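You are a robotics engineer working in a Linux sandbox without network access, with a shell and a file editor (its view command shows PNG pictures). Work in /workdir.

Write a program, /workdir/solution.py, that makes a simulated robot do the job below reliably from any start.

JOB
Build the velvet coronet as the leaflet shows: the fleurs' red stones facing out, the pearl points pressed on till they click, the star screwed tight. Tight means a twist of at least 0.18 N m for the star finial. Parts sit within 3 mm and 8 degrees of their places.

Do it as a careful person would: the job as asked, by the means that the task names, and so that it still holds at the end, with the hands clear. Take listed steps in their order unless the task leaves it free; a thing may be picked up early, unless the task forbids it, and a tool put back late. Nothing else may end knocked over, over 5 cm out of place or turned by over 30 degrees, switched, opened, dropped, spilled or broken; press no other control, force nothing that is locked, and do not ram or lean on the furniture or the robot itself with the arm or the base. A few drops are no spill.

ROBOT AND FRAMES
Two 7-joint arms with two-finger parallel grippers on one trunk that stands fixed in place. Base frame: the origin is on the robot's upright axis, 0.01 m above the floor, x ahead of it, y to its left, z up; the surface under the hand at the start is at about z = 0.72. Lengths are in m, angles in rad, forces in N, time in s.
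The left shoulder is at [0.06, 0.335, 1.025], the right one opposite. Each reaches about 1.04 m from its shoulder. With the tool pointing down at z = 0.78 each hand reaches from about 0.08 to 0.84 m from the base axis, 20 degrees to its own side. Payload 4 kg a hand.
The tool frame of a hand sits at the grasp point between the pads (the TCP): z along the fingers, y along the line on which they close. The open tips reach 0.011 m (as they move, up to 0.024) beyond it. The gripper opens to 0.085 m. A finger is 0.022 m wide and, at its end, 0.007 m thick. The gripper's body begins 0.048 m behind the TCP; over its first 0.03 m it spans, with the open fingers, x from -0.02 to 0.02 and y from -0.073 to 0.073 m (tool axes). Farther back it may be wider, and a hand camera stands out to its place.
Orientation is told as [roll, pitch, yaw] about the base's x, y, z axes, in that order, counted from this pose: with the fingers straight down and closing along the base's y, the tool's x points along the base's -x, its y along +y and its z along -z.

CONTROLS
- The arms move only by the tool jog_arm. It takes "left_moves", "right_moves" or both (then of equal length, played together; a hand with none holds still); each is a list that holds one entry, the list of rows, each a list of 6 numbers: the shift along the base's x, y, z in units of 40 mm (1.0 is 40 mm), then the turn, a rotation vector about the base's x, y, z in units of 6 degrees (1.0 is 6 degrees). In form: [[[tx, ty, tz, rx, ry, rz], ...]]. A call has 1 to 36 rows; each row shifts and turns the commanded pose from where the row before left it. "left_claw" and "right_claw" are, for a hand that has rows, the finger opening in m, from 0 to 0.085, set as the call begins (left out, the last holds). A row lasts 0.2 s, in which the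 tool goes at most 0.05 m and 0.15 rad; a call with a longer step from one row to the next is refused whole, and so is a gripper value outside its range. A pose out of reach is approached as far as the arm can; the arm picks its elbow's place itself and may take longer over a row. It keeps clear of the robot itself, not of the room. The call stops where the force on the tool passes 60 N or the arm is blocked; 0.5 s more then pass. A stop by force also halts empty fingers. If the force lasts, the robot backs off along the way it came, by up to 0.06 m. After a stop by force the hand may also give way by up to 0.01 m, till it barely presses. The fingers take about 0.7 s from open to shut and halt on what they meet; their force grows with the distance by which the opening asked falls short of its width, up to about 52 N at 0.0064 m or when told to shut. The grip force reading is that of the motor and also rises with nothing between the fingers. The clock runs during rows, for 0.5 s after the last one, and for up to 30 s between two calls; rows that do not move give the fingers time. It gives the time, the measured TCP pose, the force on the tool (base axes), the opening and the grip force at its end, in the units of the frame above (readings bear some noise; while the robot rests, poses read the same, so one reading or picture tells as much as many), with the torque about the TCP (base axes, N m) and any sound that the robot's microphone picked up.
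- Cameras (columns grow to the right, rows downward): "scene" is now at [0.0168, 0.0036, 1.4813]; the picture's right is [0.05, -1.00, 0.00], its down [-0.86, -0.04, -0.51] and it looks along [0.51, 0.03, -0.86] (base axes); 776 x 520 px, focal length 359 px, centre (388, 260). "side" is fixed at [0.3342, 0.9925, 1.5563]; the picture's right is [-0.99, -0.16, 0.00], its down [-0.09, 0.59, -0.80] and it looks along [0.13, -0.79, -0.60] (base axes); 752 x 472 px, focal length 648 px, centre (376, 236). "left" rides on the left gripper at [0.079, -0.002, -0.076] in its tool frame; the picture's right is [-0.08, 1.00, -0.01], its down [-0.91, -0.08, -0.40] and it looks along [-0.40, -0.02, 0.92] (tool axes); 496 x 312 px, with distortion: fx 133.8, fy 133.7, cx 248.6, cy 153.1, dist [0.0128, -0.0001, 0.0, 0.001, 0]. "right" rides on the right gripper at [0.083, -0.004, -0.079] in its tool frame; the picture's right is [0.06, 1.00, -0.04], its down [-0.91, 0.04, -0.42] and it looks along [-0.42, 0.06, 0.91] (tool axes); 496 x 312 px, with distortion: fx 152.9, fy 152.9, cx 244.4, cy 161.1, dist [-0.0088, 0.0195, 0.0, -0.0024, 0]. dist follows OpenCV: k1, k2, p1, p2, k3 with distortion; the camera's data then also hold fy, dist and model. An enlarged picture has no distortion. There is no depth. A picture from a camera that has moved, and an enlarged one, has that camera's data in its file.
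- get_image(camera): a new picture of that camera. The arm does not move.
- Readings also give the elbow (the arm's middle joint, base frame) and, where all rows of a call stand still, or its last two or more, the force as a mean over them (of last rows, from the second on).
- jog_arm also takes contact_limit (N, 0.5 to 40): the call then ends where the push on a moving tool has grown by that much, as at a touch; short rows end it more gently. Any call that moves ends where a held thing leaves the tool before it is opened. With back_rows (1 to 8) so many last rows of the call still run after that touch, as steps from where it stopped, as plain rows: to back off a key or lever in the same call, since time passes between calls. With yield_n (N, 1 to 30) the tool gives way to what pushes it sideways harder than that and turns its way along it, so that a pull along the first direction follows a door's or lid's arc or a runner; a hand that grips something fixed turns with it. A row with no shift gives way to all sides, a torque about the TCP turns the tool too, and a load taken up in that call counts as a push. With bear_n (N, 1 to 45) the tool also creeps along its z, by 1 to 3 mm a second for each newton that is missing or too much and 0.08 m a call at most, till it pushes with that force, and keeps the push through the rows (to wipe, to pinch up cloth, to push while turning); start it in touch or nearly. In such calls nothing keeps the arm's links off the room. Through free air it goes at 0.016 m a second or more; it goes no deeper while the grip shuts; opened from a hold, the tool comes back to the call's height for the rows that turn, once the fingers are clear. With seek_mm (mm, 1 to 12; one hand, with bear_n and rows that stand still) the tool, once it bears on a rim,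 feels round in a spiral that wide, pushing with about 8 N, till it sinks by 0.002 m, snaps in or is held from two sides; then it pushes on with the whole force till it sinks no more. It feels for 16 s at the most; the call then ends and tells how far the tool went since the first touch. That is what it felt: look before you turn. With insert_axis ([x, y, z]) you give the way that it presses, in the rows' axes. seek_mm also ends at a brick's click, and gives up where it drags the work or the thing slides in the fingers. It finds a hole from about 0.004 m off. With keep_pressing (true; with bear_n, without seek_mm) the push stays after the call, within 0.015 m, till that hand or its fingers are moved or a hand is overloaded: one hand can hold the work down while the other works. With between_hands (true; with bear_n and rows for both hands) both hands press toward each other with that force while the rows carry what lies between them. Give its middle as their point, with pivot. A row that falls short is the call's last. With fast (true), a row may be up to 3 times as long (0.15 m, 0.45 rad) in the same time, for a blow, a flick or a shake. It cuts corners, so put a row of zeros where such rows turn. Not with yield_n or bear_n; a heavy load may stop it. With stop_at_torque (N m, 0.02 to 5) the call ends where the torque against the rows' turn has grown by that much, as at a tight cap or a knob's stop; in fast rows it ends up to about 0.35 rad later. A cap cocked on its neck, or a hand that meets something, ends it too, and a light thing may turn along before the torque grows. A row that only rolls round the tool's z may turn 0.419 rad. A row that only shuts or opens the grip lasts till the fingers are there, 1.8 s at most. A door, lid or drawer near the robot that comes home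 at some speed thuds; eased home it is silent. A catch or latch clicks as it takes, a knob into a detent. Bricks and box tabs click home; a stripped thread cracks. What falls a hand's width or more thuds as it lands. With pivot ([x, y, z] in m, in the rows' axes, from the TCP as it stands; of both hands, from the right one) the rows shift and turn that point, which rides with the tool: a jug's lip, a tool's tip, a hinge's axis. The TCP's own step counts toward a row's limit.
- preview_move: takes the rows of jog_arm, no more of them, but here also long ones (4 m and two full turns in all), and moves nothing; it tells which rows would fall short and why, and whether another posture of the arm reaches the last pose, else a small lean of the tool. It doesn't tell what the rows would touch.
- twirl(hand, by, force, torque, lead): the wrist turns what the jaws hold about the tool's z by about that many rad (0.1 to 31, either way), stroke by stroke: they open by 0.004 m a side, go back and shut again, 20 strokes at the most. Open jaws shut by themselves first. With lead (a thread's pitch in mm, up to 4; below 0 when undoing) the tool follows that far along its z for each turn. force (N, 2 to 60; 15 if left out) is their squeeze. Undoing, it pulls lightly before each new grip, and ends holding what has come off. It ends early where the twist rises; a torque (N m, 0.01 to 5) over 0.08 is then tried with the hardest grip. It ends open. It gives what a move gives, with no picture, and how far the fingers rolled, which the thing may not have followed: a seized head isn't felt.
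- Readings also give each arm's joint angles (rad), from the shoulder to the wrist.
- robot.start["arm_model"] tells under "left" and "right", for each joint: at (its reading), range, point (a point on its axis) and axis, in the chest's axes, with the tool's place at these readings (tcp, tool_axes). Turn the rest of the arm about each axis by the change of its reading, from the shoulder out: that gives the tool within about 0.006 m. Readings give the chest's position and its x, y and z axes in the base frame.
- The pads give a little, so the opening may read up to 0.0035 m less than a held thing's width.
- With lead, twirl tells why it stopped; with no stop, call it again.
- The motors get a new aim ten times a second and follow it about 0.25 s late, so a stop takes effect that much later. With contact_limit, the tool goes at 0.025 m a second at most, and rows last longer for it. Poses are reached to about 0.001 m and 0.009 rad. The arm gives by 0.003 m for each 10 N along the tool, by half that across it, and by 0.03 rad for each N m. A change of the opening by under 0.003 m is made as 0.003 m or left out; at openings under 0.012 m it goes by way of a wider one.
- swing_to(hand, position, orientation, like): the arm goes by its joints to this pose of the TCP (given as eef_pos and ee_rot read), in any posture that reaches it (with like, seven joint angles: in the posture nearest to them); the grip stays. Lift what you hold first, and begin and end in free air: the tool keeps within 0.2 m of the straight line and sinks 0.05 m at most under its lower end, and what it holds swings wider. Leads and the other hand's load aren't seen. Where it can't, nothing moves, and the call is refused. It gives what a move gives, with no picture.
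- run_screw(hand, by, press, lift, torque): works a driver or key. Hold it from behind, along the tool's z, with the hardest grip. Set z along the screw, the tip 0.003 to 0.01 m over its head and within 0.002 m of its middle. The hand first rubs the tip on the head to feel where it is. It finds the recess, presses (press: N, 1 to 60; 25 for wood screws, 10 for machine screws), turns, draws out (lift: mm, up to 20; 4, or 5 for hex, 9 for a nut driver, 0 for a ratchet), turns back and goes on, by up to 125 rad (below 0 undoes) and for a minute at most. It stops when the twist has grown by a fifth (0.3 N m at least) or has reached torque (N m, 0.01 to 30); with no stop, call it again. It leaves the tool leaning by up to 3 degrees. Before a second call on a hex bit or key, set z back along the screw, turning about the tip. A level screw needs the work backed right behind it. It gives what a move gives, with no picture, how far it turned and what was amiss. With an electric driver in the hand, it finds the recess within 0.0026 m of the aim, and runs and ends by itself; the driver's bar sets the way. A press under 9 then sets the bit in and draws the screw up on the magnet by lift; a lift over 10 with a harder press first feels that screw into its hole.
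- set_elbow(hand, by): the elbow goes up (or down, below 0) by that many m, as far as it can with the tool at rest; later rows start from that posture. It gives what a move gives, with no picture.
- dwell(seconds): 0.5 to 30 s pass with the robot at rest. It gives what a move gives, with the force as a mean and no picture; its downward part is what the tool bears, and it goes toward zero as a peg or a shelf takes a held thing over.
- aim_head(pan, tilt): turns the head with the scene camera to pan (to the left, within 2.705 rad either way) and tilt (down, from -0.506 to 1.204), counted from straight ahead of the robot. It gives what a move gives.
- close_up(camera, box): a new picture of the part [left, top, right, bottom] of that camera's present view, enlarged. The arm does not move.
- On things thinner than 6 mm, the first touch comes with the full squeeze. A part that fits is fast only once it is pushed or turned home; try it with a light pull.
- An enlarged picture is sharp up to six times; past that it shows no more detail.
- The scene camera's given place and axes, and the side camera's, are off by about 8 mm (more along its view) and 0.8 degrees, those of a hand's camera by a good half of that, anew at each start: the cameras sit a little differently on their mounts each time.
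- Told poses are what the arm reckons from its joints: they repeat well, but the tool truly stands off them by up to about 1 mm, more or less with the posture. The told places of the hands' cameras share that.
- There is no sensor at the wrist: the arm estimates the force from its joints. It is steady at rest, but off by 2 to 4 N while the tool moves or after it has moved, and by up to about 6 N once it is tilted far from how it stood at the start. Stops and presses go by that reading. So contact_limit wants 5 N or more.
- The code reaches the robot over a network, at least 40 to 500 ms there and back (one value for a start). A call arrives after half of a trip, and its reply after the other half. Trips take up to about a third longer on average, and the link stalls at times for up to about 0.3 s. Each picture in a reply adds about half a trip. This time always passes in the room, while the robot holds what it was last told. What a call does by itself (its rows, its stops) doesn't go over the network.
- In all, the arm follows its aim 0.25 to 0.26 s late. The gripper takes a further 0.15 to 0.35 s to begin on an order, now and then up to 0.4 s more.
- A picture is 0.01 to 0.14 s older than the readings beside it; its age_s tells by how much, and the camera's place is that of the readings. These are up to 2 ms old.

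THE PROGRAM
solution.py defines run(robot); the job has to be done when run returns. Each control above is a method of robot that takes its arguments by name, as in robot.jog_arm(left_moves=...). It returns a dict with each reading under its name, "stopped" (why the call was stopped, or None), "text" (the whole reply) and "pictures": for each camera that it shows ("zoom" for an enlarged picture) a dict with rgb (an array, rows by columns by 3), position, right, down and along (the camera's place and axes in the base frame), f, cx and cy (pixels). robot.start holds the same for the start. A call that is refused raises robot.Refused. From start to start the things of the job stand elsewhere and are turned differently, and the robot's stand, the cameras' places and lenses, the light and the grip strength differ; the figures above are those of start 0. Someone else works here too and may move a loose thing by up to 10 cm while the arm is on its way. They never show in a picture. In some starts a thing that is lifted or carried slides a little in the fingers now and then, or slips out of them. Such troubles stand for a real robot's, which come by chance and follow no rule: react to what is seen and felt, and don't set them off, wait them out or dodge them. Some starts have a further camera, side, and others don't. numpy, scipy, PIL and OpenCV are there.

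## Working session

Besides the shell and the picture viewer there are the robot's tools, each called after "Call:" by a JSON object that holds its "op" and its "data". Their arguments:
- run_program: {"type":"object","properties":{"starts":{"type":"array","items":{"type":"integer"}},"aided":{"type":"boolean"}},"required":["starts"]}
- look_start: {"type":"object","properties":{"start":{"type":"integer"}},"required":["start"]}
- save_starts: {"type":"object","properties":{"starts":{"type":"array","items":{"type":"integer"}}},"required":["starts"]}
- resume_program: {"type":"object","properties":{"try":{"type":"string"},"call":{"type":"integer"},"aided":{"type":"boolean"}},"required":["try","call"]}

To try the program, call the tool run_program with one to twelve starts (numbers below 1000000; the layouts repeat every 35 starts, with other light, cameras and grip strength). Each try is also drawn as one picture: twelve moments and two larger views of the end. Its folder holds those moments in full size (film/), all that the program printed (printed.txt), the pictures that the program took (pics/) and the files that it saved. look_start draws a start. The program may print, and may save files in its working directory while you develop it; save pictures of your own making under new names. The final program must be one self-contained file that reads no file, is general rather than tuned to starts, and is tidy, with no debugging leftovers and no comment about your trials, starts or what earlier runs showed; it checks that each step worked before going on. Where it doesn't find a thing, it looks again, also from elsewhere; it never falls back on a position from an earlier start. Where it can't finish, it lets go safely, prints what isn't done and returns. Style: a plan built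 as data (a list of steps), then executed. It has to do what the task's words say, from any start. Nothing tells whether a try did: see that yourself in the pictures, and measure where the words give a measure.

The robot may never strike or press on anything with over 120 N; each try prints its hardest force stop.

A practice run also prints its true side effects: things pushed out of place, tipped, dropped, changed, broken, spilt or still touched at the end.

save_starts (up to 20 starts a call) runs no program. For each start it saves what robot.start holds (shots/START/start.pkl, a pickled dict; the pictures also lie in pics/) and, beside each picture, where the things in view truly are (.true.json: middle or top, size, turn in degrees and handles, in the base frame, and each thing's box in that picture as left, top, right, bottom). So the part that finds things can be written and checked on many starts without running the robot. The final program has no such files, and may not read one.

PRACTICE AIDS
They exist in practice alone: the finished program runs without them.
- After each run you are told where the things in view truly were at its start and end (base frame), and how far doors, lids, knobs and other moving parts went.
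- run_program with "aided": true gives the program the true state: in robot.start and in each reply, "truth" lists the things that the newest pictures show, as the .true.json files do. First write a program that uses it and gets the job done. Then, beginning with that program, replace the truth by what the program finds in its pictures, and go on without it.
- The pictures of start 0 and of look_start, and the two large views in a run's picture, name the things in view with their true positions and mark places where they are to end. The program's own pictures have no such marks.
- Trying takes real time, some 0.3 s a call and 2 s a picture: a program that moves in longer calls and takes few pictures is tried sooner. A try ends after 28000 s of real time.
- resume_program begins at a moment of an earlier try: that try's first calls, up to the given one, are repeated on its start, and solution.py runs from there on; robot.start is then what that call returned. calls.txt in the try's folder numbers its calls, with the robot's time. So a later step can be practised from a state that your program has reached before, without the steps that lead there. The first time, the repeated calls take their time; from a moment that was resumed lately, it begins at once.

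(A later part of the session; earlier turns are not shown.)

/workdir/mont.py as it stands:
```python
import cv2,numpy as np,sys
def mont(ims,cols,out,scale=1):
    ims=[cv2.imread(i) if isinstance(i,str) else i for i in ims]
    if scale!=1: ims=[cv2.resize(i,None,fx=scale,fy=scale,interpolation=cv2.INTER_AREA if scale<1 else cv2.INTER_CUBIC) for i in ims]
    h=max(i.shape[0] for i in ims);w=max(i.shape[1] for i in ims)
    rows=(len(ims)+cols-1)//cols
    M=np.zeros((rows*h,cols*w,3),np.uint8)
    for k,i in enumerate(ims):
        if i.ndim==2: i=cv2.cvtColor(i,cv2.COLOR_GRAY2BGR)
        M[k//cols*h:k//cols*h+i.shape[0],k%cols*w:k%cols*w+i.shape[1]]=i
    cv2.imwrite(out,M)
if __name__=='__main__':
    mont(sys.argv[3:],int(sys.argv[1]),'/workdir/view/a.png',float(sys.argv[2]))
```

```bash
cd /workdir && cat src/i_sight.py dev/z_trace.py dev/z_dev.py dev/rp.py; wc runs/014_start*/trace.txt
```

```text
# ---------------------------------------------------------------- finding the parts

CONVINCING = 0.17
FROM_AFAR = (3 * MM, 3 * MM, MM, 0.03, 0.03, 0.25)
FROM_NEAR = (3 * MM, 3 * MM, 3 * MM, 0.15, 0.15, 0.25)
IN_FINGERS = (3 * MM, 0.5 * MM, 3 * MM, 0.03, 0.2, 0.03)
IN_PLACE = (MM, MM, MM, 0.03, 0.03, 0.03)


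class Sight:
    """Keeps the bench's knowledge in step with what the cameras show."""

    def __init__(self, rig, bench):
        self.rig, self.bench = rig, bench
        self.mirages = []

    def screened(self, view, thing=None):
        """The view with all other known things as blinds."""
        view = copy.copy(view)
        view.blinds = view.blinds + placed(self.bench.board.pose, self.bench.stands.model)
        view.blinds += [solid for other in self.bench.known(thing) for solid in other.solids()]
        return view

    def learn_grounds(self, view):
        bench = self.bench
        pixels = np.array(list(itertools.product(*(np.linspace(4, side - 5, 40) for side in view.size))))
        spots = view.on_level(pixels, bench.board.position[2])
        spots = spots[bench.on_table(spots) & self.screened(view).shows(spots)]
        view.learn_grounds(spots[~bench.on_felt(spots, 6 * MM)], spots[bench.on_felt(spots)],
                           apply(bench.board.pose, bench.board_cloud))
        return view

    def chart(self, view, frame, low, high, cell, sought=None):
        chart = Chart(view, frame, low, high, cell)
        for thing in self.bench.known(sought):
            chart.cover(thing.kind.model, thing.pose)
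        return chart

    def settled(self, kind, frame, view):
        """The pose moved along the line of sight till the part rests on what is under it."""
        ray = frame[:3, 3] - view.pose[:3, 3]
        for _ in range(2):
            corners = apply(frame, kind.corners)
            frame = pose(ray / ray[2] * (self.bench.level(corners) - corners[:, 2]).max()) @ frame
        return frame

    @staticmethod
    def judged(kind, views, guess, doubt, axes=np.eye(4)):
        """How convincingly the views show a part near a guessed pose, and its pose."""
        frame, result = fit_pose(kind.model, views, guess, doubt, doubt[0], 4, axes)
        matches = [match for view in views for match in paintwork(kind.model, view, frame)]
        return result.score * np.mean(matches or 0) * ramp(max(result.shares), 0, 0.4), frame

    def ranked(self, kind, views, guesses, doubt, count=2, axes=np.eye(4)):
        """The merits and poses that fits from these guesses lead to; the best few are jolted and fitted again."""
        found = sorted((self.judged(kind, views, guess, doubt, axes) for guess in guesses), key=first, reverse=True)
        jolts = [along(axes, side * six) for six in np.diag(doubt) for side in (-1, 1)
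                 if six[:3].sum() > 2 * MM or six[3:].sum() > 0.1]
        for index in range(min(count, len(found))):
            merit = 0
            while found[index][0] > merit + 0.02:
                merit, frame = found[index]
                found[index] = max([found[index], *(self.judged(kind, views, moved(frame, jolt), doubt, axes)
                                                    for jolt in jolts)], key=first)
        return sorted(found, key=first, reverse=True)

    def guesses(self, kind, chart, spots, reach, rests, count):
        """The likeliest poses round these spots of a chart, only a few in any one place."""
        starts = [shift(*spot) @ rest for spot in spots for rest in rests]
        found = [entry for start in starts
                 for entry in chart.slide(kind.outline(apply(inverse(start), chart.eye)), start, reach, 2)]
        chosen = []
        for _, frame in sorted(found, key=first, reverse=True):
            rivals = [other for other in chosen if length((other - frame)[:2, 3]) < 0.8 * kind.radius]
            new = len(rivals) < 3 and all(kind.error(other, frame)[1] > 25 * DEG for other in rivals)
            if new and self.bench.on_table(frame[:3, 3]):
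                chosen.append(frame)
            if len(chosen) == count:
                break
        return [self.settled(kind, frame, chart.view) for frame in chosen]

    def claim(self, kind, chart, guesses):
        """Gives the best of these poses to the parts of that kind that are still missing."""
        view, missing = self.screened(chart.view), self.bench.missing(kind)
        for merit, frame in self.ranked(kind, [view], guesses, FROM_AFAR, len(missing) + 2):
            doubted = any(other is kind and length(spot - frame[:3, 3]) < 0.02 for other, spot in self.mirages)
            if missing and merit > CONVINCING and not doubted and chart.openness(apply(frame, kind.cloud)) > 0.55:
                missing.pop().put(self.settled(kind, frame, view))
                chart.cover(kind.model, frame)

    def survey(self, view):
        """Finds the loose parts in a view of the whole bench, the large kinds first."""
        bench = self.bench
        self.learn_grounds(view)
        for part in bench.loose():
            if part.known and self.judged(part.kind, [self.screened(view, part)], part.pose, FROM_AFAR)[0] < CONVINCING:
                part.put(None)
        chart = self.chart(view, bench.board.pose, (-0.56, -0.3), (0.56, 0.38), 0.9 * MM)
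        spots = list(itertools.product(np.linspace(-0.36, 0.36, 7), np.linspace(-0.165, 0.195, 4)))
        for kind in bench.kinds.values():
            for rests in (kind.rests, kind.rests + kind.falls):
                if bench.missing(kind):
                    count = 3 * len(bench.missing(kind)) + 9
                    self.claim(kind, chart, self.guesses(kind, chart, spots, 0.062, rests, count) + bench.homes(kind))
            if bench.homes(kind):
                chart.cover(bench.stands.model, bench.board.pose)

    def inspect(self, part, views):
        """Finds a loose part in close views, or forgets its place if it is not there."""
        kind, span = part.kind, 1.8 * part.kind.radius + 0.03
        ground = shift(*part.position[:2], self.bench.level(part.position))
        charts = [self.chart(view, ground, [-span] * 2, [span] * 2, kind.radius / 35, part) for view in views]
        guesses = [part.pose, part.pose @ turn(z=np.pi)]
        guesses += [guess for chart in charts for guess in self.guesses(kind, chart, [(0, 0)], 0.025,
                                                                        kind.rests + kind.falls, 5)]
        found = [(merit - 3 * length(frame[:3, 3] - part.position), frame)
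                 for merit, frame in self.ranked(kind, [self.screened(view, part) for view in views], guesses, FROM_NEAR)
                 if all(length(frame[:3, 3] - other.position) > 9 * MM for other in self.bench.known(part))]
        merit, frame = max(found, key=first, default=(0, None))
        if merit < CONVINCING:
            self.mirages.append((kind, part.position))
        part.put(frame if merit >= CONVINCING else None)

    def confirm(self, part, views):
        """Refines a loose part's pose with one more view, the last, which must still show it there."""
        views = [self.screened(view, part) for view in views]
        frame = self.judged(part.kind, views, part.pose, FROM_NEAR)[1]
        if self.judged(part.kind, views[-1:], frame, np.multiply(IN_PLACE, 0.5))[0] < 0.7 * CONVINCING:
            raise Trouble(f"the {part.kind.name} is no longer where it was")
        part.put(frame)

    def measure(self, arm, views):
        """Finds how the load sits in the fingers; a view from the side comes last."""
        part, kind = arm.load, arm.load.kind
        views = [self.screened(view, part) for view in views]
        plane = pose(part.position, views[-1].pose[:3, :3]) @ DOWN
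        chart = Chart(views[-1], plane, [-2 * kind.radius - 0.02] * 2, [2 * kind.radius + 0.02] * 2, kind.radius / 45)
        starts = [inverse(plane) @ moved(part.pose, along(arm.pose, (0, 0, 0, 0, pitch * DEG, 0)))
                  for pitch in range(-40, 41, 8)]
        found = sorted((chart.slide(kind.outline(apply(inverse(start), chart.eye)), start, 0.015)[0]
                        for start in starts), key=first, reverse=True)
        eye = views[-1].pose[:3, 3]
        guesses = [pose((frame[:3, 3] - eye) * ((part.position - frame[:3, 3]) @ arm.pose[:3, 1])
                        / ((frame[:3, 3] - eye) @ arm.pose[:3, 1])) @ frame for _, frame in found[:3]]
        usual = self.judged(kind, views, part.pose, np.multiply(IN_FINGERS, 0.6), arm.pose)
        slid = self.ranked(kind, views, guesses, IN_FINGERS, 1, arm.pose)[0]
        log('  usual', usual[0], intool(arm, part.pose, usual[1]), 'slid', slid[0], intool(arm, part.pose, slid[1]))
        if slid[0] > max(1.25 * usual[0], CONVINCING):
            part.put(slid[1], arm)

    def follow_band(self, view):
        """Finds the band again, further afield if it is not where it was."""
        band, view = self.bench.band, self.screened(view, self.bench.band)
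        frame, result = fit_pose(band.kind.model, [view], band.pose, upright(4 * MM, 1e-5, 0.05), 4 * MM)
        far, score = find_band(band.kind, view, band.pose, 0.11, yaws=np.arange(-15, 16, 5) * DEG)
        if max(score, result.score) < 0.2:
            raise Trouble("the band cannot be made out")
        band.put(far if score > result.score else frame)

    def take_aim(self, arm):
        """Measures the load and the band against each other, with the cameras of both hands."""
        part, band, tool = arm.load, self.bench.band, arm.pose
        cameras = arm.camera, arm.other.camera
        close = [camera.look(part.surroundings(8 * MM)) for camera in cameras]
        wide = [camera.look(apply(band.pose, band.kind.cloud * 1.1)) for camera in cameras]
        self.follow_band(wide[0])
        seen = fit_pose(band.kind.model, [self.screened(wide[1], band)], band.pose, upright(2 * MM, MM, 0.01), 3 * MM)[0]
        log('  watcher sees band', difference(band.pose, seen) * U)
        close[1].pose = band.pose @ inverse(seen) @ close[1].pose
        self.measure(arm, close)

    def sees_in_place(self, part, views):
        merit, frame = self.judged(part.kind, [self.screened(view, part) for view in views], part.pose, IN_PLACE)
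        distance, angle = part.kind.error(frame, part.pose)
        return merit > 0.7 * CONVINCING and distance < 3 * MM and angle < 8 * DEG

TRACE=[]
def log(*a):
    r=globals().get('REC'); n=(r.i if 'i' in vars(r) else len(r.log)) if r else 0
    TRACE.append('[%d] '%n+' '.join('%.2f'%x if isinstance(x,(float,np.floating)) else '('+' '.join('%.1f'%v for v in x)+')' if isinstance(x,np.ndarray) else str(x) for x in a))
    if globals().get('ECHO'): print(TRACE[-1])
def spy(owner,name,after=None,before=None):
    f=owner[name] if isinstance(owner,dict) else getattr(owner,name)
    def g(*a,**k):
        b=before(*a,**k) if before else None
        r=f(*a,**k)
        if after: after(r,b,*a,**k)
        return r
    if isinstance(owner,dict): owner[name]=g
    else: setattr(owner,name,g)
TN={'fleur':'gold fleur','dome':'velvet dome','collar':'gold collar','orb':'blue orb','star':'star finial','band':'coronet band'}
def yaw_of(T): return float(np.degrees(np.arctan2(T[1,0],T[0,0])))
def tilt_of(T): return int(round(np.degrees(np.arccos(np.clip(T[2,2],-1,1)))))
U=np.array([1e3]*3+[1/DEG]*3)
def vs(p):
    if not p.known: return 'LOST'
    c=[t for t in (REC.truth or []) if t['name']==TN.get(p.kind.name,p.kind.name)]
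    if not c: return 't%d'%tilt_of(p.pose)
    q=apply(p.pose,(p.kind.corners.min(0)+p.kind.corners.max(0))/2); t=min(c,key=lambda t:length(t['centre']-q))
    return 'e(%.1f %.1f %.1f)'%tuple((q-t['centre'])*1e3)+' t%d/%d'%(tilt_of(p.pose),t['tilt'])
def brd(b,p): return apply(inverse(b.board.pose),p.position)*1e3 if p.known else ''
def merit(S,p,views): return S.judged(p.kind,[S.screened(v,p) for v in views],p.pose,np.multiply(IN_PLACE,.3))[0] if p.known else 0.
def low(b,p):
    c=apply(p.pose,p.kind.corners); return float((c[:,2]-b.level(c)).min()*1e3)
def rs(r): return '%s %s tilt%d w%.0f open%.0f cost %.1f'%(r.arm.hand,r.grip.use,180-tilt_of(r.tool),r.grip.width*1e3,r.opening*1e3,r.cost)
def intool(arm,a,b): return along(inverse(arm.pose),difference(a,b))*U
_ti=Trouble.__init__
def _t(s,*a): _ti(s,*a); log('TROUBLE',*a)
Trouble.__init__=_t
spy(globals(),'take_bearings',lambda r,_,*a:log('bearings k',r[0].size*100,vs(r[0].band),'edge',r[0].table_edge*1e3))
spy(Sight,'survey',lambda r,_,S,*a:log('survey',*[p.kind.name[:2]+':'+('%.0f,%.0f'%tuple(brd(S.bench,p)[:2]) if p.known else 'MISS') for p in S.bench.loose()]))
spy(Sight,'inspect',lambda r,_,S,p,views:log(' inspect',p.kind.name,brd(S.bench,p),merit(S,p,views),vs(p)))
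spy(Sight,'confirm',lambda r,b,S,p,views:log(' confirm',difference(b,p.pose)*U,merit(S,p,views[-1:]),'low',low(S.bench,p),vs(p)),lambda S,p,v:p.pose)
#spy(Sight,'measure',lambda r,b,S,arm:log(' measure',intool(arm,b,arm.load.pose),merit(S,arm.load,[r]),vs(arm.load)),lambda S,arm:arm.load.pose)
spy(Sight,'take_aim',lambda r,b,S,arm:log(' aim',intool(arm,arm.pose@b[0],arm.load.pose),'band',(difference(b[1],S.bench.band.pose)*U)[[0,1,5]],vs(S.bench.band),'part',vs(arm.load)),lambda S,arm:(arm.load.local,S.bench.band.pose))
spy(Sight,'sees_in_place',lambda r,_,S,p,views:log(' inplace',r,*(lambda m,f:(m,difference(p.pose,f)*U))(*S.judged(p.kind,[S.screened(v,p) for v in views],p.pose,IN_PLACE)),vs(p)))
spy(Fitter,'mount',None,lambda F,st:log('STEP',st,'clock',F.rig.readings['clock']))
spy(Fitter,'close_in',lambda r,_,F,re:log(' gripped',re.arm.opening*1e3,difference(re.tool,re.arm.pose)*U),lambda F,re:log(' close_in',rs(re)))
spy(Fitter,'hand_over',None,lambda F,re:log(' hand_over',apply(inverse(F.bench.board.pose),re.frame[:3,3])*1e3))
spy(Fitter,'lay_down',None,lambda F,re:log(' lay_down',rs(re),apply(inverse(F.bench.board.pose),re.frame[:3,3])*1e3))
spy(Fitter,'insert',lambda r,_,F,st,re:log(' inserted',difference(re.tool,re.arm.pose)*U,'F',re.arm.reading('force')),lambda F,st,re:log(' insert',rs(re)))
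spy(Fitter,'twist',lambda r,_,F,arm,a,**k:k and log(' twist',a/DEG,r,'z',(arm.pose[2,3]-F.bench.band.position[2])*1e3,'yaw',yaw_of(arm.pose)-yaw_of(F.bench.band.pose),'T',float(arm.reading('ft_torque')[2]),'F',arm.reading('force'),'w',arm.opening*1e3))
spy(Rig,'call',lambda r,_,rig,c,**k:(r.get('stopped') or r.get('heard') or 'out of reach' in r['text']) and log('  !',c,(r.get('stopped') or '')[:90],r.get('heard') or '',*[l[:110] for l in r['text'].split('\n') if 'reach' in l]))


# ---------------------------------------------------------------- DEV ONLY
import pickle, time, os, traceback
np.set_printoptions(precision=3, suppress=True, linewidth=200)
class Recorder:
    def __init__(s, robot):
        s._r=robot; s.start=robot.start; s.Refused=robot.Refused; s.log=[]; s.truth={}; s.wait=0
        s._note(robot.start)
    def _note(s,rep):
        if rep.get('truth'): s.truth=rep['truth']
    def __getattr__(s,name):
        if name.startswith('_'): raise AttributeError(name)
        def f(**a):
            t=time.time()
            try: rep=getattr(s._r,name)(**a)
            except s.Refused as e:
                s.log.append((name,a,str(e))); raise
            s.wait+=time.time()-t
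            s._note(rep); s.log.append((name,a,strip(rep))); return rep
        return f
def strip(rep):
    d=dict(rep); d['pictures']={k:{**p,'rgb':cv2.imencode('.png',p['rgb'],[cv2.IMWRITE_PNG_COMPRESSION,1])[1]} for k,p in rep.get('pictures',{}).items()}
    return d
_run=run
def run(robot):
    global REC
    REC=Recorder(robot); t=time.time()
    try: _run(REC)
    except Exception: print('CRASH',traceback.format_exc()[-900:])
    finally:
        pickle.dump((strip(robot.start),REC.log),open('rec.pkl','wb'))
        open('trace.txt','w').write('\n'.join(TRACE)+'\n')
        print('real %.0f wait %.0f cpu %.0f calls %d pics %d'%(time.time()-t,REC.wait,time.process_time(),len(REC.log),sum(n=='close_up' for n,_,_ in REC.log)))
"""replay helper: from rp import *; go(run, stop)"""
import devlib
from devlib import *
exec(open('/workdir/dev/z_trace.py').read(),vars(devlib))
from devlib import *
IMS=[]
def show(model,view,frame,label='',crop=300):
    im=draw(model,view,inverse(view.pose)@frame,crop=crop); cv2.putText(im,'%d %s'%(devlib.REC.i,label),(2,14),0,.45,(255,255,0)); IMS.append(im)
def go(run_,stop=None,echo=False,cols=4):
    r=Replay(run_,stop); devlib.REC=r; devlib.ECHO=echo
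    try: devlib.run(r)
    except r.End: pass
    if IMS: mont(IMS,cols,'/workdir/view/a.png')
   83   981  5442 runs/014_start0/trace.txt
   73   861  4717 runs/014_start1/trace.txt
  156  1842 10159 total
```

```bash
cd /workdir && cat runs/014_start0/trace.txt; echo; tail -32 runs/014_start1/trace.txt
```

```text
[37] bearings k 100.07 e(0.9 0.7 0.5) t0/0 edge 394.01
[37] survey fl:399,80 fl:147,102 fl:147,-102 fl:147,35 pe:317,3 pe:189,-95 pe:203,102 pe:203,-34 do:-213,-71 si:-213,38 go:-213,99 co:322,-120 or:267,1 st:378,69
[37] STEP the fleur at 0 degrees clock 74.80
[41]  inspect fleur (146.8 33.6 30.9) 0.50 e(1.2 1.3 -0.3) t0/0
[43]  confirm (-0.1 -0.2 0.2 0.1 0.2 -0.6) 0.25 low 1.40 e(1.2 1.0 -0.1) t0/0
[43]  close_in right fit tilt30 w4 open18 cost 2.1
[46]  gripped 4.70 (0.2 0.1 -0.1 0.1 -0.0 0.0)
[53]   watcher sees band (0.3 -0.5 -0.5 0.0 -0.0 0.1)
[53]   usual 0.25 (-1.0 0.4 0.6 1.2 1.4 -1.2) slid 0.25 (-1.0 0.4 0.6 1.2 1.4 -1.2)
[53]  aim (0.0 0.0 0.0 0.0 0.0 0.0) band (0.0 0.2 -0.1) e(0.9 1.0 0.6) t0/0 part e(-0.3 0.3 -0.2) t0/0
[53]  insert right fit tilt30 w4 open18 cost 1.1
[55]  inserted (0.3 0.1 0.4 -0.1 -0.1 -0.1) F (1.1 1.2 2.9)
[59]  inplace True 0.15 (0.8 0.1 -0.5 0.2 -0.5 -0.6) e(-0.3 0.3 -1.1) t0/0
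[59] STEP the fleur at 90 degrees clock 144.30
[64]  inspect fleur (146.8 102.0 31.2) 0.51 e(1.4 1.2 -0.0) t0/0
[66]  confirm (-0.2 0.2 0.1 1.0 -0.1 0.2) 0.36 low 1.54 e(1.3 1.4 0.1) t1/0
[66]  close_in left fit tilt30 w4 open18 cost 2.1
[69]  gripped 4.70 (0.0 -0.1 0.8 -0.1 0.1 0.2)
[76]   watcher sees band (-0.3 -0.1 0.8 0.0 0.0 0.1)
[76]   usual 0.43 (-0.7 0.4 0.2 -0.0 1.2 -1.0) slid 0.44 (-0.7 0.4 0.2 -0.1 1.2 -1.1)
[76]  aim (0.0 0.0 0.0 0.0 0.0 0.0) band (0.5 0.2 0.5) e(0.4 1.2 0.3) t0/0 part e(0.5 -0.1 -1.0) t0/1
[76]  insert left fit tilt30 w4 open18 cost 1.1
[78]  inserted (0.2 -0.1 0.2 0.1 0.0 0.1) F (0.1 2.1 2.6)
[82]  inplace True 0.27 (0.8 0.8 0.9 0.1 -1.5 0.4) e(1.2 0.6 -1.3) t0/0
[82] STEP the fleur at 180 degrees clock 185.10
[87]  inspect fleur (146.7 -102.0 31.0) 0.49 e(1.0 0.4 -0.3) t0/0
[87]  inspect pearl point (188.7 -94.4 6.9) 0.53 e(1.2 0.8 -0.3) t86/88
[89]  confirm (0.0 -0.0 -0.4 -0.2 -0.1 -0.5) 0.26 low 0.79 e(1.1 0.4 -0.7) t1/0
[89]  close_in left fit tilt29 w4 open18 cost 2.2
[92]  gripped 4.70 (0.4 -0.8 0.0 0.1 -0.1 -0.3)
[99]   watcher sees band (0.2 0.2 0.6 -0.0 -0.0 -0.2)
[99]   usual 0.31 (0.1 0.4 -0.4 1.1 -0.4 -0.4) slid 0.32 (0.1 0.4 -0.4 1.1 -0.4 -0.4)
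[99]  aim (0.0 0.0 0.0 0.0 0.0 0.0) band (0.4 -0.6 0.4) e(0.8 0.5 0.3) t0/0 part e(0.8 1.7 -1.1) t0/1
[99]  insert left fit tilt30 w4 open18 cost 1.2
[101]  inserted (0.8 0.4 0.1 -0.3 0.1 0.1) F (-1.3 0.2 0.8)
[105]  inplace True 0.33 (0.8 -1.0 1.4 -0.1 -0.0 -0.2) e(0.9 1.4 -1.3) t0/0
[105] STEP the fleur at 270 degrees clock 229.30
[110]  inspect fleur  0.00 LOST
[110]  inspect star (377.5 68.0 -2.1) 0.28 e(1.4 0.3 -0.3) t100/100
[110] TROUBLE the fleur is not where it seemed to be
[110] STEP the fleur at 270 degrees clock 243.50
[117] survey fl:147,-33 pe:317,3 pe:189,-94 pe:203,102 pe:203,-34 do:-213,-71 si:-213,38 go:-213,99 co:322,-120 or:267,1 st:377,68
[121]  inspect fleur (146.6 -34.2 31.5) 0.29 e(0.8 1.5 0.2) t1/0
[123]  confirm (0.3 -0.1 -0.9 -1.0 -1.8 -0.8) 0.26 low 0.78 e(1.1 1.3 -0.7) t1/0
[123]  close_in left fit tilt31 w4 open18 cost 2.1
[126]  gripped 4.70 (-0.7 0.5 -0.2 -0.3 -0.1 0.1)
[127]   ! jog_arm stopped in row 4 (left hand): the held thing left the tool; the commanded pose is now the  
[127] TROUBLE the part has slipped out of the fingers
[127] STEP the fleur at 270 degrees clock 289.50
[134] survey fl:146,-33 pe:317,3 pe:189,-94 pe:203,102 pe:203,-34 do:-213,-71 si:-213,38 go:-213,99 co:322,-120 or:267,1 st:377,68
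[138]  inspect fleur (146.5 -33.7 30.6) 0.52 e(1.4 0.5 -0.6) t0/0
[140]  confirm (-0.0 -0.2 -0.1 -0.6 0.2 -0.3) 0.21 low 0.85 e(1.3 0.3 -0.7) t1/0
[140]  close_in left fit tilt30 w4 open18 cost 2.1
[143]  gripped 4.70 (0.5 -0.0 -0.2 -0.2 -0.1 -0.1)
[150]   watcher sees band (-1.1 0.3 -0.2 0.0 -0.0 -0.1)
[150]   usual 0.36 (-0.2 -0.4 0.3 0.6 0.2 -1.1) slid 0.37 (-0.2 -0.4 0.3 0.6 0.3 -1.1)
[150]  aim (0.0 0.0 0.0 0.0 0.0 0.0) band (0.3 -0.5 0.1) e(1.1 0.6 0.4) t0/0 part e(0.6 0.1 -1.5) t0/0
[150]  insert left fit tilt30 w4 open18 cost 1.1
[152]  inserted (0.2 -0.7 0.3 -0.0 0.0 -0.2) F (0.2 -1.6 3.8)
[156]  inplace True 0.39 (0.2 -0.6 0.5 -0.2 -0.9 -0.5) e(0.3 0.8 -1.3) t0/0
[156] STEP the pearl point at 45 degrees clock 347.50
[161]  inspect pearl point (203.3 -34.1 17.0) 0.70 e(0.6 0.8 -0.3) t0/0
[163]  confirm (0.1 0.1 -0.0 0.0 -0.2 -3.3) 0.62 low 0.22 e(0.7 0.9 -0.3) t0/0
[163]  close_in left fit tilt0 w14 open28 cost 0.0
[166]  gripped 13.30 (-0.3 -0.5 -0.6 0.1 -0.4 0.0)
[173]   watcher sees band (-0.3 -0.1 0.2 -0.0 -0.0 0.0)
[173]   usual 0.44 (-0.2 0.4 -0.1 0.1 0.0 -0.1) slid 0.44 (-0.2 0.4 -0.1 0.1 0.0 -0.3)
[173]  aim (0.0 0.0 0.0 0.0 0.0 0.0) band (-0.5 0.2 0.0) e(0.6 0.7 0.4) t0/0 part e(1.0 0.4 -0.2) t0/0
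[173]  insert left fit tilt0 w14 open28 cost 0.0
[175]  inserted (0.1 0.2 0.4 0.2 0.1 0.0) F (0.1 2.0 2.9)
[176]   ! jog_arm  snap
[178] TROUBLE the left hand has not reached its goal
[178] STEP the pearl point at 45 degrees clock 401.30
[183]  inspect pearl point (204.0 101.8 17.9) 0.76 e(0.9 0.1 0.7) t0/0
[185]  confirm (0.1 0.2 -0.5 0.0 0.1 -9.4) 0.70 low 0.72 e(1.0 0.3 0.2) t0/0
[185]  close_in right fit tilt0 w14 open28 cost 4.9
[188]  gripped 13.30 (-0.6 -0.4 -0.3 0.0 0.2 -0.0)
[190] TROUBLE the right hand has not reached its goal
[190] STEP the pearl point at 45 degrees clock 451.90
[191] TROUBLE the right hand has not reached its goal
[191] STEP the pearl point at 45 degrees clock 453.80
[192] TROUBLE the right hand has not reached its goal
[193] TROUBLE the right hand has not reached its goal

[122]   usual 0.49 (-0.9 -0.5 0.7 0.2 -1.0 -1.5) slid 0.48 (-0.9 -0.5 0.7 0.2 -1.0 -1.7)
[122]  aim (0.0 0.0 0.0 0.0 0.0 0.0) band (-0.3 0.1 -0.0) e(-0.2 -0.2 1.7) t0/0 part e(-0.7 -0.0 -0.7) t0/0
[122]  insert left fit tilt30 w4 open18 cost 1.1
[124]  inserted (0.2 -0.8 0.1 -0.2 -0.3 -0.0) F (-1.2 1.4 2.5)
[128]  inplace True 0.41 (0.6 -0.6 0.3 -0.6 0.3 -0.7) e(-1.1 0.5 -1.0) t0/0
[128] STEP the pearl point at 45 degrees clock 290.70
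[133]  inspect pearl point (203.3 34.0 16.7) 0.75 e(0.0 0.2 -0.2) t0/0
[135]  confirm (-0.1 0.1 0.1 0.1 -0.2 1.9) 0.77 low 0.05 e(-0.0 0.3 -0.1) t0/0
[135]  close_in right fit tilt0 w14 open28 cost 0.1
[138]  gripped 13.10 (-0.4 -0.1 -0.2 0.1 0.2 -0.2)
[145]   watcher sees band (0.2 -0.4 -0.2 0.0 -0.0 -0.2)
[145]   usual 0.54 (0.3 0.0 0.1 0.0 -0.3 -0.2) slid 0.54 (0.3 0.1 0.1 0.0 -0.3 -0.9)
[145]  aim (0.0 0.0 0.0 0.0 0.0 0.0) band (-0.2 0.2 0.2) e(-0.5 -0.0 1.7) t0/0 part e(0.4 0.5 0.2) t0/1
[145]  insert right fit tilt0 w14 open28 cost 0.1
[147]  inserted (0.1 -0.4 0.7 0.3 -0.1 0.0) F (1.0 -0.7 2.8)
[149]   ! jog_arm  snap
[151] TROUBLE the right hand has not reached its goal
[151] STEP the pearl point at 45 degrees clock 343.80
[156]  inspect pearl point (341.4 -4.5 -1.8) 0.60 e(0.6 -0.4 -0.6) t89/88
[158]  confirm (-0.2 -0.0 0.3 -0.3 -0.3 -0.0) 0.65 low 0.50 e(0.4 -0.4 -0.4) t88/88
[158]  close_in right pass tilt2 w12 open20 cost 9.1
[161]  gripped 12.00 (0.3 -0.4 0.4 -0.2 0.1 -0.2)
[162]  hand_over (220.0 -70.0 90.0)
[167]  confirm (-0.2 0.7 0.2 -3.4 4.0 3.2) 0.52 low 76.31 e(-0.6 -0.2 -0.1) t54/55
[167]  close_in left fit tilt54 w14 open28 cost 5.6
[170]  gripped 13.10 (-0.7 0.0 -0.7 0.1 -0.1 0.0)
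[174] TROUBLE the left hand has not reached its goal
[174] STEP the pearl point at 45 degrees clock 440.80
[175] TROUBLE the left hand has not reached its goal
[175] STEP the pearl point at 45 degrees clock 442.80
[176] TROUBLE the left hand has not reached its goal
[177] TROUBLE the left hand has not reached its goal
```

```bash
cd /workdir && cat dev/devlib.py; cat > dev/raw.py <<'E'
import pickle,sys,numpy as np
np.set_printoptions(precision=4,suppress=True,linewidth=200)
st,log=pickle.load(open(f'/workdir/runs/{sys.argv[1]}/rec.pkl','rb'))
full='-f' in sys.argv
for i in range(int(sys.argv[2]),int(sys.argv[3])+1):
    n,a,r=log[i-1]
    if n=='close_up': print(i,n,a); continue
    h='left' if 'left_moves' in a or a.get('hand')=='left' else 'right'
    b={k:(('%d rows sum '%len(v[0]))+str(np.sum(v[0],0)*[40,40,40,6,6,6]) if k.endswith('moves') else v) for k,v in a.items()}
    print(i,n,b)
    if isinstance(r,str): print('  REFUSED',r); continue
    print('   ',r['clock'],h,np.array(r[h+'_eef_pos']),np.array(r[h+'_ee_rot']),'F',r[h+'_force'],'T',r[h+'_ft_torque'],'w',r[h+'_opening'],'J',r[h+'_joint angles'])
    print('   ',r['text'] if full else r['text'].split('\n')[0][:400])
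E
python3 dev/raw.py 014_start0 175 178; python3 dev/raw.py 014_start0 189 191; python3 dev/raw.py 014_start1 171 175
```

```text
import sys,glob,json,pickle,time,os
sys.path[:0]=['/workdir','/workdir/dev']
from mont import mont
for _f in sorted(glob.glob('/workdir/src/[a-y]_*.py')): exec(compile(open(_f).read(),_f,'exec'))
np.set_printoptions(precision=3,suppress=True,linewidth=200)
def loadpic(f):
    p=json.load(open(f[:-4]+'.json')); p['rgb']=cv2.imread(f)[...,::-1]; return p
def zooms(run): return [loadpic(f) for f in sorted(glob.glob(f'/workdir/runs/{run}*/pics/*_zoom.png'),key=lambda f:int(os.path.basename(f).split('_')[0]))]
def draw(model,view,local,up=2,im=None,crop=None):
    e=Edges(model,view,local,.001); s=e.support(local)
    if im is None: im=cv2.resize(np.clip(view.colours[...,:3],0,255).astype('u1')[...,::-1],None,fx=up,fy=up,interpolation=cv2.INTER_CUBIC)
    for p,q in zip(e.origin,s):
        c=tuple(int(v) for v in np.round(((p+.5)*up-.5)*16)); cv2.circle(im,c,14,(0,255,0) if q>.25 else (255,0,255),-1,cv2.LINE_AA,4)
    if crop and len(e.origin):
        c=(e.origin.min(0)+e.origin.max(0))/2*up; n=max(int(np.ptp(e.origin,axis=0).max()*up*1.25),40)
        im=cv2.resize(cv2.getRectSubPix(im,(n,n),tuple(c)),(crop,crop),interpolation=cv2.INTER_AREA)
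    return im
def rectify(view,frame,xs,ys):
    X,Y=np.meshgrid(xs,ys); P=apply(frame,np.stack([X,Y,X*0],-1))
    return np.clip(view.sample(view.project(P))[...,:3],0,255).astype('u1')[...,::-1].copy()
def grid(view,frame,x0,x1,y0,y1,ppm,g=5,gamma=.75):
    xs=np.arange(x0,x1,1/ppm); ys=np.arange(y1,y0,-1/ppm); im=rectify(view,frame,xs*MM,ys*MM)
    im=(255*(im/255)**gamma).astype('u1')
    for x in range(int(np.ceil(x0/g))*g,x1,g):
        u=int(round((x-x0)*ppm)); im[::4,u]=(255,255,255); cv2.putText(im,str(x),(u+1,10),0,.35,(255,255,255))
    for y in range(int(np.floor(y0/g))*g+g,y1+1,g):
        v=int(round((y1-y)*ppm)); im[v,::4]=(255,255,255); cv2.putText(im,str(y),(0,v-1),0,.35,(255,255,255))
    return im
def thing(T,n,i=0): return [t for t in T if t['name']==n][i]
def fitdims(make,dims,free,terms,doubt,x,widths,dd=1.5):
    """joint fit of model dimensions (mm) and pose values"""
    dims=dict(dims); x=np.array(x,float); d0=dict(dims)
    for width in widths:
        m=make(**dims); V=np.concatenate([s.points for s in m])
        dV=[(np.concatenate([s.points for s in make(**{**dims,k:dims[k]+.01})])-V) for k in free]
        off=np.cumsum([0]+[len(s.points) for s in m]); L=[]
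        for view,place in terms:
            T=place(x); e=Edges(m,view,T,1.3*width); eye=inverse(T)[:3,3]
            rs=[s.rim(eye,3*e.grain) for s in m]
            a=np.concatenate([r[0]+o for r,o in zip(rs,off)]); b=np.concatenate([r[1]+o for r,o in zip(rs,off)]); t=np.concatenate([r[2] for r in rs])[:,None]
            from scipy.spatial import cKDTree
            if not len(e.origin): continue
            i=cKDTree(V[a]*(1-t)+V[b]*t).query(e.line.points)[1]; a,b,t=a[i],b[i],t[i]
            J=[e.travel(place(x+p))/1e-5 for p in np.eye(len(x))*1e-5]
            J+=[((view.pixels(apply(T,e.line.points+d[a]*(1-t)+d[b]*t))-e.origin)*e.normal).sum(1)/.01 for d in dV]
            L.append((e,np.stack(J,1)))
        D=np.r_[doubt,[dd]*len(free)]; cur=np.r_[x,[dims[k]-d0[k] for k in free]]; st=np.zeros(len(D))
        for sh in np.geomspace(.6,.3,6):
            H=np.diag(D**-2.); g=-(cur+st)/D**2
            for e,J in L:
                bl=max(sh*width/e.grain,1); gap,w=e.pull(J@st,bl); W=J.T*w/(1+.1*bl**2); H+=W@J; g+=W@gap
            st+=np.linalg.solve(H,g)
        x+=st[:len(x)]
        for k,s in zip(free,st[len(x):]): dims[k]+=s
    sd=np.sqrt(np.diag(np.linalg.inv(H)))[len(x):]
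    print(', '.join('%s=%.2f(%.2f)'%(k,dims[k],s) for k,s in zip(free,sd)))
    return dims,x
class Replay:
    class Refused(Exception): pass
    class End(BaseException): pass
    def __init__(s,run,stop=None):
        st,s.log=pickle.load(open(glob.glob(f'/workdir/runs/{run}/rec.pkl')[0],'rb')); s.start=s.un(st); s.i=0; s.stop=stop or len(s.log); s.truth=st.get('truth')
    @staticmethod
    def un(r): return {**r,'pictures':{k:{**p,'rgb':cv2.imdecode(p['rgb'],1)} for k,p in r['pictures'].items()}}
    def __getattr__(s,name):
        def f(**a):
            if s.i>=s.stop: raise s.End()
            n,b,r=s.log[s.i]; s.i+=1
            if n!=name: print('replay diverged at',s.i,n,name); raise s.End()
            if isinstance(r,str): raise s.Refused(r)
            if r.get('truth'): s.truth=r['truth']
            return s.un(r)
        return f
NAMES=['fleur']*4+['pearl point']*4+['dome','silver arch','gold arch','collar','orb','star']
TN={'fleur':'gold fleur','dome':'velvet dome','collar':'gold collar','orb':'blue orb','star':'star finial','band':'coronet band'}
def overview(s):
    d=pickle.load(open(f'/workdir/cache/o{s}.pkl','rb')); P=d['pose']
    v=View(dict(rgb=d['rgb'],f=d['f'],cx=d['middle'][0]+.5,cy=d['middle'][1]+.5,right=P[:3,0],down=P[:3,1],along=P[:3,2],position=P[:3,3]),[Solid(p,'robot') for p in d['blinds']])
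    b=Bench(d['band'],d['board'],d['size'],NAMES); furnish(b,v); return b,v,d['truth']
def err(name,frame,truth):
    c=[t for t in truth if t['name']==TN.get(name,name)]
    if not c: return np.ones(3)*999,{'tilt':-1,'yaw':0}
    t=min(c,key=lambda t:length(t['centre']-frame[:3,3])); return (frame[:3,3]-t['centre'])*1000,t
175 jog_arm {'left_moves': '4 rows sum [  0.295   -0.0935 -11.454   -0.0484  -0.0396  -0.    ]', 'contact_limit': 10.0}
    395.6 left [ 0.5172 -0.0009  0.8136] [-0.002  0.007  0.082] F [0.1, 2.0, 2.9] T [-0.28, -0.15, 0.07] w 0.0133 J [0.33, 0.915, -0.564, 1.351, 0.511, 1.025, 2.077]
    clock: 395.6
176 jog_arm {'left_moves': '8 rows sum [0. 0. 0. 0. 0. 0.]', 'bear_n': 15, 'insert_axis': [0, 0, -1]}
    397.9 left [ 0.5177 -0.0017  0.8125] [-0.002  0.003  0.081] F [-2.5, 3.6, 16.2] T [-0.12, -0.05, 0.02] w 0.0133 J [0.332, 0.916, -0.562, 1.351, 0.515, 1.021, 2.075]
    clock: 397.9
177 jog_arm {'left_moves': '3 rows sum [0. 0. 0. 0. 0. 0.]', 'left_claw': 0.02760900964104277}
    399.9 left [ 0.5175 -0.0014  0.8125] [-0.002  0.005  0.081] F [0.8, 2.1, 0.8] T [-0.26, -0.15, 0.03] w 0.0273 J [0.332, 0.916, -0.564, 1.351, 0.513, 1.023, 2.075]
    clock: 399.9
178 jog_arm {'left_moves': '4 rows sum [ 0.1371  0.0914 39.9997  0.      0.      0.    ]'}
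    401.3 left [ 0.5174 -0.001   0.8443] [-0.002  0.005  0.081] F [0.3, 2.2, -1.3] T [-0.21, -0.18, 0.15] w 0.0273 J [0.325, 0.874, -0.583, 1.326, 0.492, 1.087, 2.091]
    clock: 401.3
189 jog_arm {'right_moves': '4 rows sum [ 0.  0. 30.  0.  0.  0.]'}
    448.0 right [ 0.5385 -0.1633  0.8002] [-0.002  0.     2.968] F [-0.6, 2.2, -3.9] T [-0.29, -0.09, -0.14] w 0.0133 J [0.627, 0.784, 0.483, 1.63, -0.456, 0.841, -0.127]
    clock: 448.0
190 jog_arm {'right_moves': '16 rows sum [-19.4818 160.6326  33.7912  -0.3017   0.2752  74.4978]'}
    451.9 right [0.521  0.0003 0.8428] [ 0.002  0.009 -2.018] F [-0.3, 1.0, 13.2] T [-0.15, 0.11, 0.0] w 0.0133 J [0.712, 0.792, 0.175, 1.349, -0.15, 1.004, 0.614]
    clock: 451.9
191 jog_arm {'right_moves': '6 rows sum [-2.0684 -2.6733 -8.9346 -0.6228  0.429   0.1772]'}
    453.8 right [ 0.5197 -0.0014  0.8427] [ 0.002 -0.005 -2.007] F [-3.5, -1.6, 26.7] T [-0.01, -0.02, -0.02] w 0.0133 J [0.724, 0.796, 0.194, 1.342, -0.157, 1.021, 0.628]
    clock: 453.8
171 jog_arm {'right_moves': '3 rows sum [0. 0. 0. 0. 0. 0.]', 'right_claw': 0.027793025069158296}
    429.1 right [ 0.5399 -0.2011  0.8393] [-0.002  0.612 -0.791] F [3.3, -1.7, 0.6] T [0.14, 0.26, 0.32] w 0.028 J [-0.286, 1.058, -0.641, 1.187, 0.056, 1.384, 2.155]
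    clock: 429.1
172 jog_arm {'right_moves': '4 rows sum [ 16.1904 -16.2494  32.7693   0.       0.       0.    ]'}
    430.7 right [ 0.5563 -0.2166  0.8721] [ 0.     0.612 -0.791] F [1.0, 1.0, 0.4] T [-0.16, 0.11, 0.13] w 0.028 J [-0.29, 1.044, -0.644, 1.082, 0.052, 1.501, 2.159]
    clock: 430.7
173 jog_arm {'right_moves': '11 rows sum [-176.1532 -203.4363  208.0289  -27.9071  -21.5887  -13.8362]'}
    433.7 right [ 0.3799 -0.42    1.0798] [ 0.     0.    -1.049] F [1.5, -1.0, -1.3] T [0.19, 0.21, 0.05] w 0.028 J [-0.822, 0.084, -0.59, 1.679, 0.047, 1.393, 2.32]
    clock: 433.7
174 jog_arm {'left_moves': '31 rows sum [104.6865 172.4884   1.802   -8.5495  86.5301 131.7152]'}
    440.8 left [0.6109 0.0026 0.8571] [-0.003  0.005  2.   ] F [-4.7, 2.6, 13.9] T [-0.06, -0.16, -0.19] w 0.0131 J [0.672, 0.96, 0.346, 0.965, -0.297, 1.253, 0.766]
    clock: 440.8
175 jog_arm {'left_moves': '6 rows sum [ 0.9678  1.9021 -9.4728  0.1372  0.3151  0.039 ]'}
    442.8 left [0.6141 0.004  0.8569] [-0.003  0.005  1.999] F [-5.9, 4.0, 27.7] T [-0.16, -0.07, -0.15] w 0.0131 J [0.661, 0.965, 0.335, 0.949, -0.288, 1.26, 0.766]
    clock: 442.8
```

```bash
cd /workdir && python3 dev/raw.py 014_start0 176 178 -f | grep -v '^right\|^chest\|^head'; python3 dev/raw.py 014_start0 179 180;  python3 dev/raw.py 014_start1 147 153
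```

```text
176 jog_arm {'left_moves': '8 rows sum [0. 0. 0. 0. 0. 0.]', 'bear_n': 15, 'insert_axis': [0, 0, -1]}
    397.9 left [ 0.5177 -0.0017  0.8125] [-0.002  0.003  0.081] F [-2.5, 3.6, 16.2] T [-0.12, -0.05, 0.02] w 0.0133 J [0.332, 0.916, -0.562, 1.351, 0.515, 1.021, 2.075]
    clock: 397.9
left_eef_pos: [0.5177, -0.0017, 0.8125]
left_ee_rot: [-0.002, 0.003, 0.081]
left_force: [-2.5, 3.6, 16.2]
left_mean force: [-1.97, 3.34, 13.52]
left_ft_torque: [-0.12, -0.05, 0.02]
left_opening: 0.0133
left_grip_force: 51.5
left_joint angles: [0.332, 0.916, -0.562, 1.351, 0.515, 1.021, 2.075]
left_elbow: [0.376, 0.2281, 1.283]
left joints allow a turn about the tool's z of: [1.222, -6.109]
heard: snap
177 jog_arm {'left_moves': '3 rows sum [0. 0. 0. 0. 0. 0.]', 'left_claw': 0.02760900964104277}
    399.9 left [ 0.5175 -0.0014  0.8125] [-0.002  0.005  0.081] F [0.8, 2.1, 0.8] T [-0.26, -0.15, 0.03] w 0.0273 J [0.332, 0.916, -0.564, 1.351, 0.513, 1.023, 2.075]
    clock: 399.9
left_eef_pos: [0.5175, -0.0014, 0.8125]
left_ee_rot: [-0.002, 0.005, 0.081]
left_force: [0.8, 2.1, 0.8]
left_mean force: [0.66, 2.05, 0.94]
left_ft_torque: [-0.26, -0.15, 0.03]
left_opening: 0.0273
left_grip_force: 0.1
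left_joint angles: [0.332, 0.916, -0.564, 1.351, 0.513, 1.023, 2.075]
left_elbow: [0.376, 0.2281, 1.283]
left joints allow a turn about the tool's z of: [1.222, -6.109]
178 jog_arm {'left_moves': '4 rows sum [ 0.1371  0.0914 39.9997  0.      0.      0.    ]'}
    401.3 left [ 0.5174 -0.001   0.8443] [-0.002  0.005  0.081] F [0.3, 2.2, -1.3] T [-0.21, -0.18, 0.15] w 0.0273 J [0.325, 0.874, -0.583, 1.326, 0.492, 1.087, 2.091]
    clock: 401.3
left_eef_pos: [0.5174, -0.001, 0.8443]
left_ee_rot: [-0.002, 0.005, 0.081]
left_force: [0.3, 2.2, -1.3]
left_ft_torque: [-0.21, -0.18, 0.15]
left_opening: 0.0273
left_grip_force: 0.1
left_joint angles: [0.325, 0.874, -0.583, 1.326, 0.492, 1.087, 2.091]
left_elbow: [0.3661, 0.234, 1.2969]
left joints allow a turn about the tool's z of: [1.222, -6.109]
179 jog_arm {'left_moves': '18 rows sum [-138.1905  420.9949  236.7426    0.2708   -0.2098   55.3585]'}
    431.8 left [0.3784 0.4209 1.0809] [-0.003 -0.005  1.045] F [-0.8, -0.7, -2.4] T [0.08, -0.27, -0.02] w 0.0273 J [-0.628, 0.061, -0.368, 1.689, 0.023, 1.389, 2.351]
    clock: 431.8
180 jog_arm {'right_moves': '10 rows sum [-120.5461  -56.407     1.1915   -9.9317  -22.4276   43.8103]'}
    434.6 right [ 0.4734 -0.2303  0.8218] [ 0.     0.003 -1.567] F [1.5, 1.6, -2.7] T [-0.18, 0.16, 0.03] w 0.0187 J [0.23, 0.578, 0.0, 1.894, -0.005, 0.67, 1.347]
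    clock: 434.6
147 jog_arm {'right_moves': '4 rows sum [  0.122    0.3188 -11.1501  -0.052   -0.0515   0.    ]', 'contact_limit': 10.0}
    335.6 right [0.612  0.0046 0.8256] [ 0.002 -0.002 -0.094] F [1.0, -0.7, 2.8] T [0.08, 0.02, 0.11] w 0.0131 J [0.34, 1.063, -0.545, 0.942, 0.497, 1.244, 2.25]
    clock: 335.6
148 jog_arm {'right_moves': '8 rows sum [0. 0. 0. 0. 0. 0.]', 'bear_n': 15, 'insert_axis': [0, 0, -1]}
    337.9 right [0.6127 0.0051 0.8255] [ 0.002 -0.004 -0.094] F [-2.9, -4.7, 14.4] T [0.07, 0.18, 0.1] w 0.0131 J [0.342, 1.065, -0.543, 0.939, 0.499, 1.244, 2.25]
    clock: 337.9
149 jog_arm {'right_moves': '8 rows sum [0. 0. 0. 0. 0. 0.]', 'bear_n': 25, 'insert_axis': [0, 0, -1]}
    340.2 right [0.6125 0.0051 0.8243] [ 0.003 -0.009 -0.094] F [-4.6, -6.4, 24.6] T [0.08, 0.21, 0.03] w 0.0131 J [0.34, 1.063, -0.541, 0.949, 0.501, 1.232, 2.246]
    clock: 340.2
150 jog_arm {'right_moves': '3 rows sum [0. 0. 0. 0. 0. 0.]', 'right_claw': 0.027591961096657014}
    342.3 right [0.613  0.005  0.8236] [ 0.005 -0.009 -0.094] F [0.6, -0.7, -1.4] T [0.23, -0.02, 0.07] w 0.028 J [0.339, 1.061, -0.543, 0.953, 0.501, 1.229, 2.246]
    clock: 342.3
151 jog_arm {'right_moves': '4 rows sum [-0.3719 -0.1096 39.9981  0.      0.      0.    ]'}
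    343.8 right [0.6103 0.0051 0.8462] [-0.004 -0.002 -0.094] F [1.7, 0.4, -1.4] T [-0.11, 0.23, -0.07] w 0.028 J [0.347, 1.04, -0.548, 0.92, 0.49, 1.29, 2.253]
    clock: 343.8
152 jog_arm {'left_moves': '11 rows sum [-43.2621 270.2362 172.3946  22.9208  -3.0526 -14.5627]'}
    376.1 left [0.38   0.4209 1.0796] [ 0.     0.002 -2.614] F [-0.7, 2.5, 0.8] T [-0.39, -0.14, -0.1] w 0.0179 J [-0.129, 0.051, 0.159, 1.7, -0.007, 1.389, -0.236]
    clock: 376.1
153 jog_arm {'right_moves': '18 rows sum [ -10.363  -394.7553  -32.7902    0.2709    0.01    -39.6138]'}
    380.6 right [ 0.5997 -0.3896  0.8135] [ 0.     0.    -0.782] F [-0.4, -1.2, -1.1] T [-0.03, -0.04, 0.06] w 0.028 J [-0.353, 0.841, -0.431, 1.45, 0.398, 0.937, 2.171]
    clock: 380.6
```

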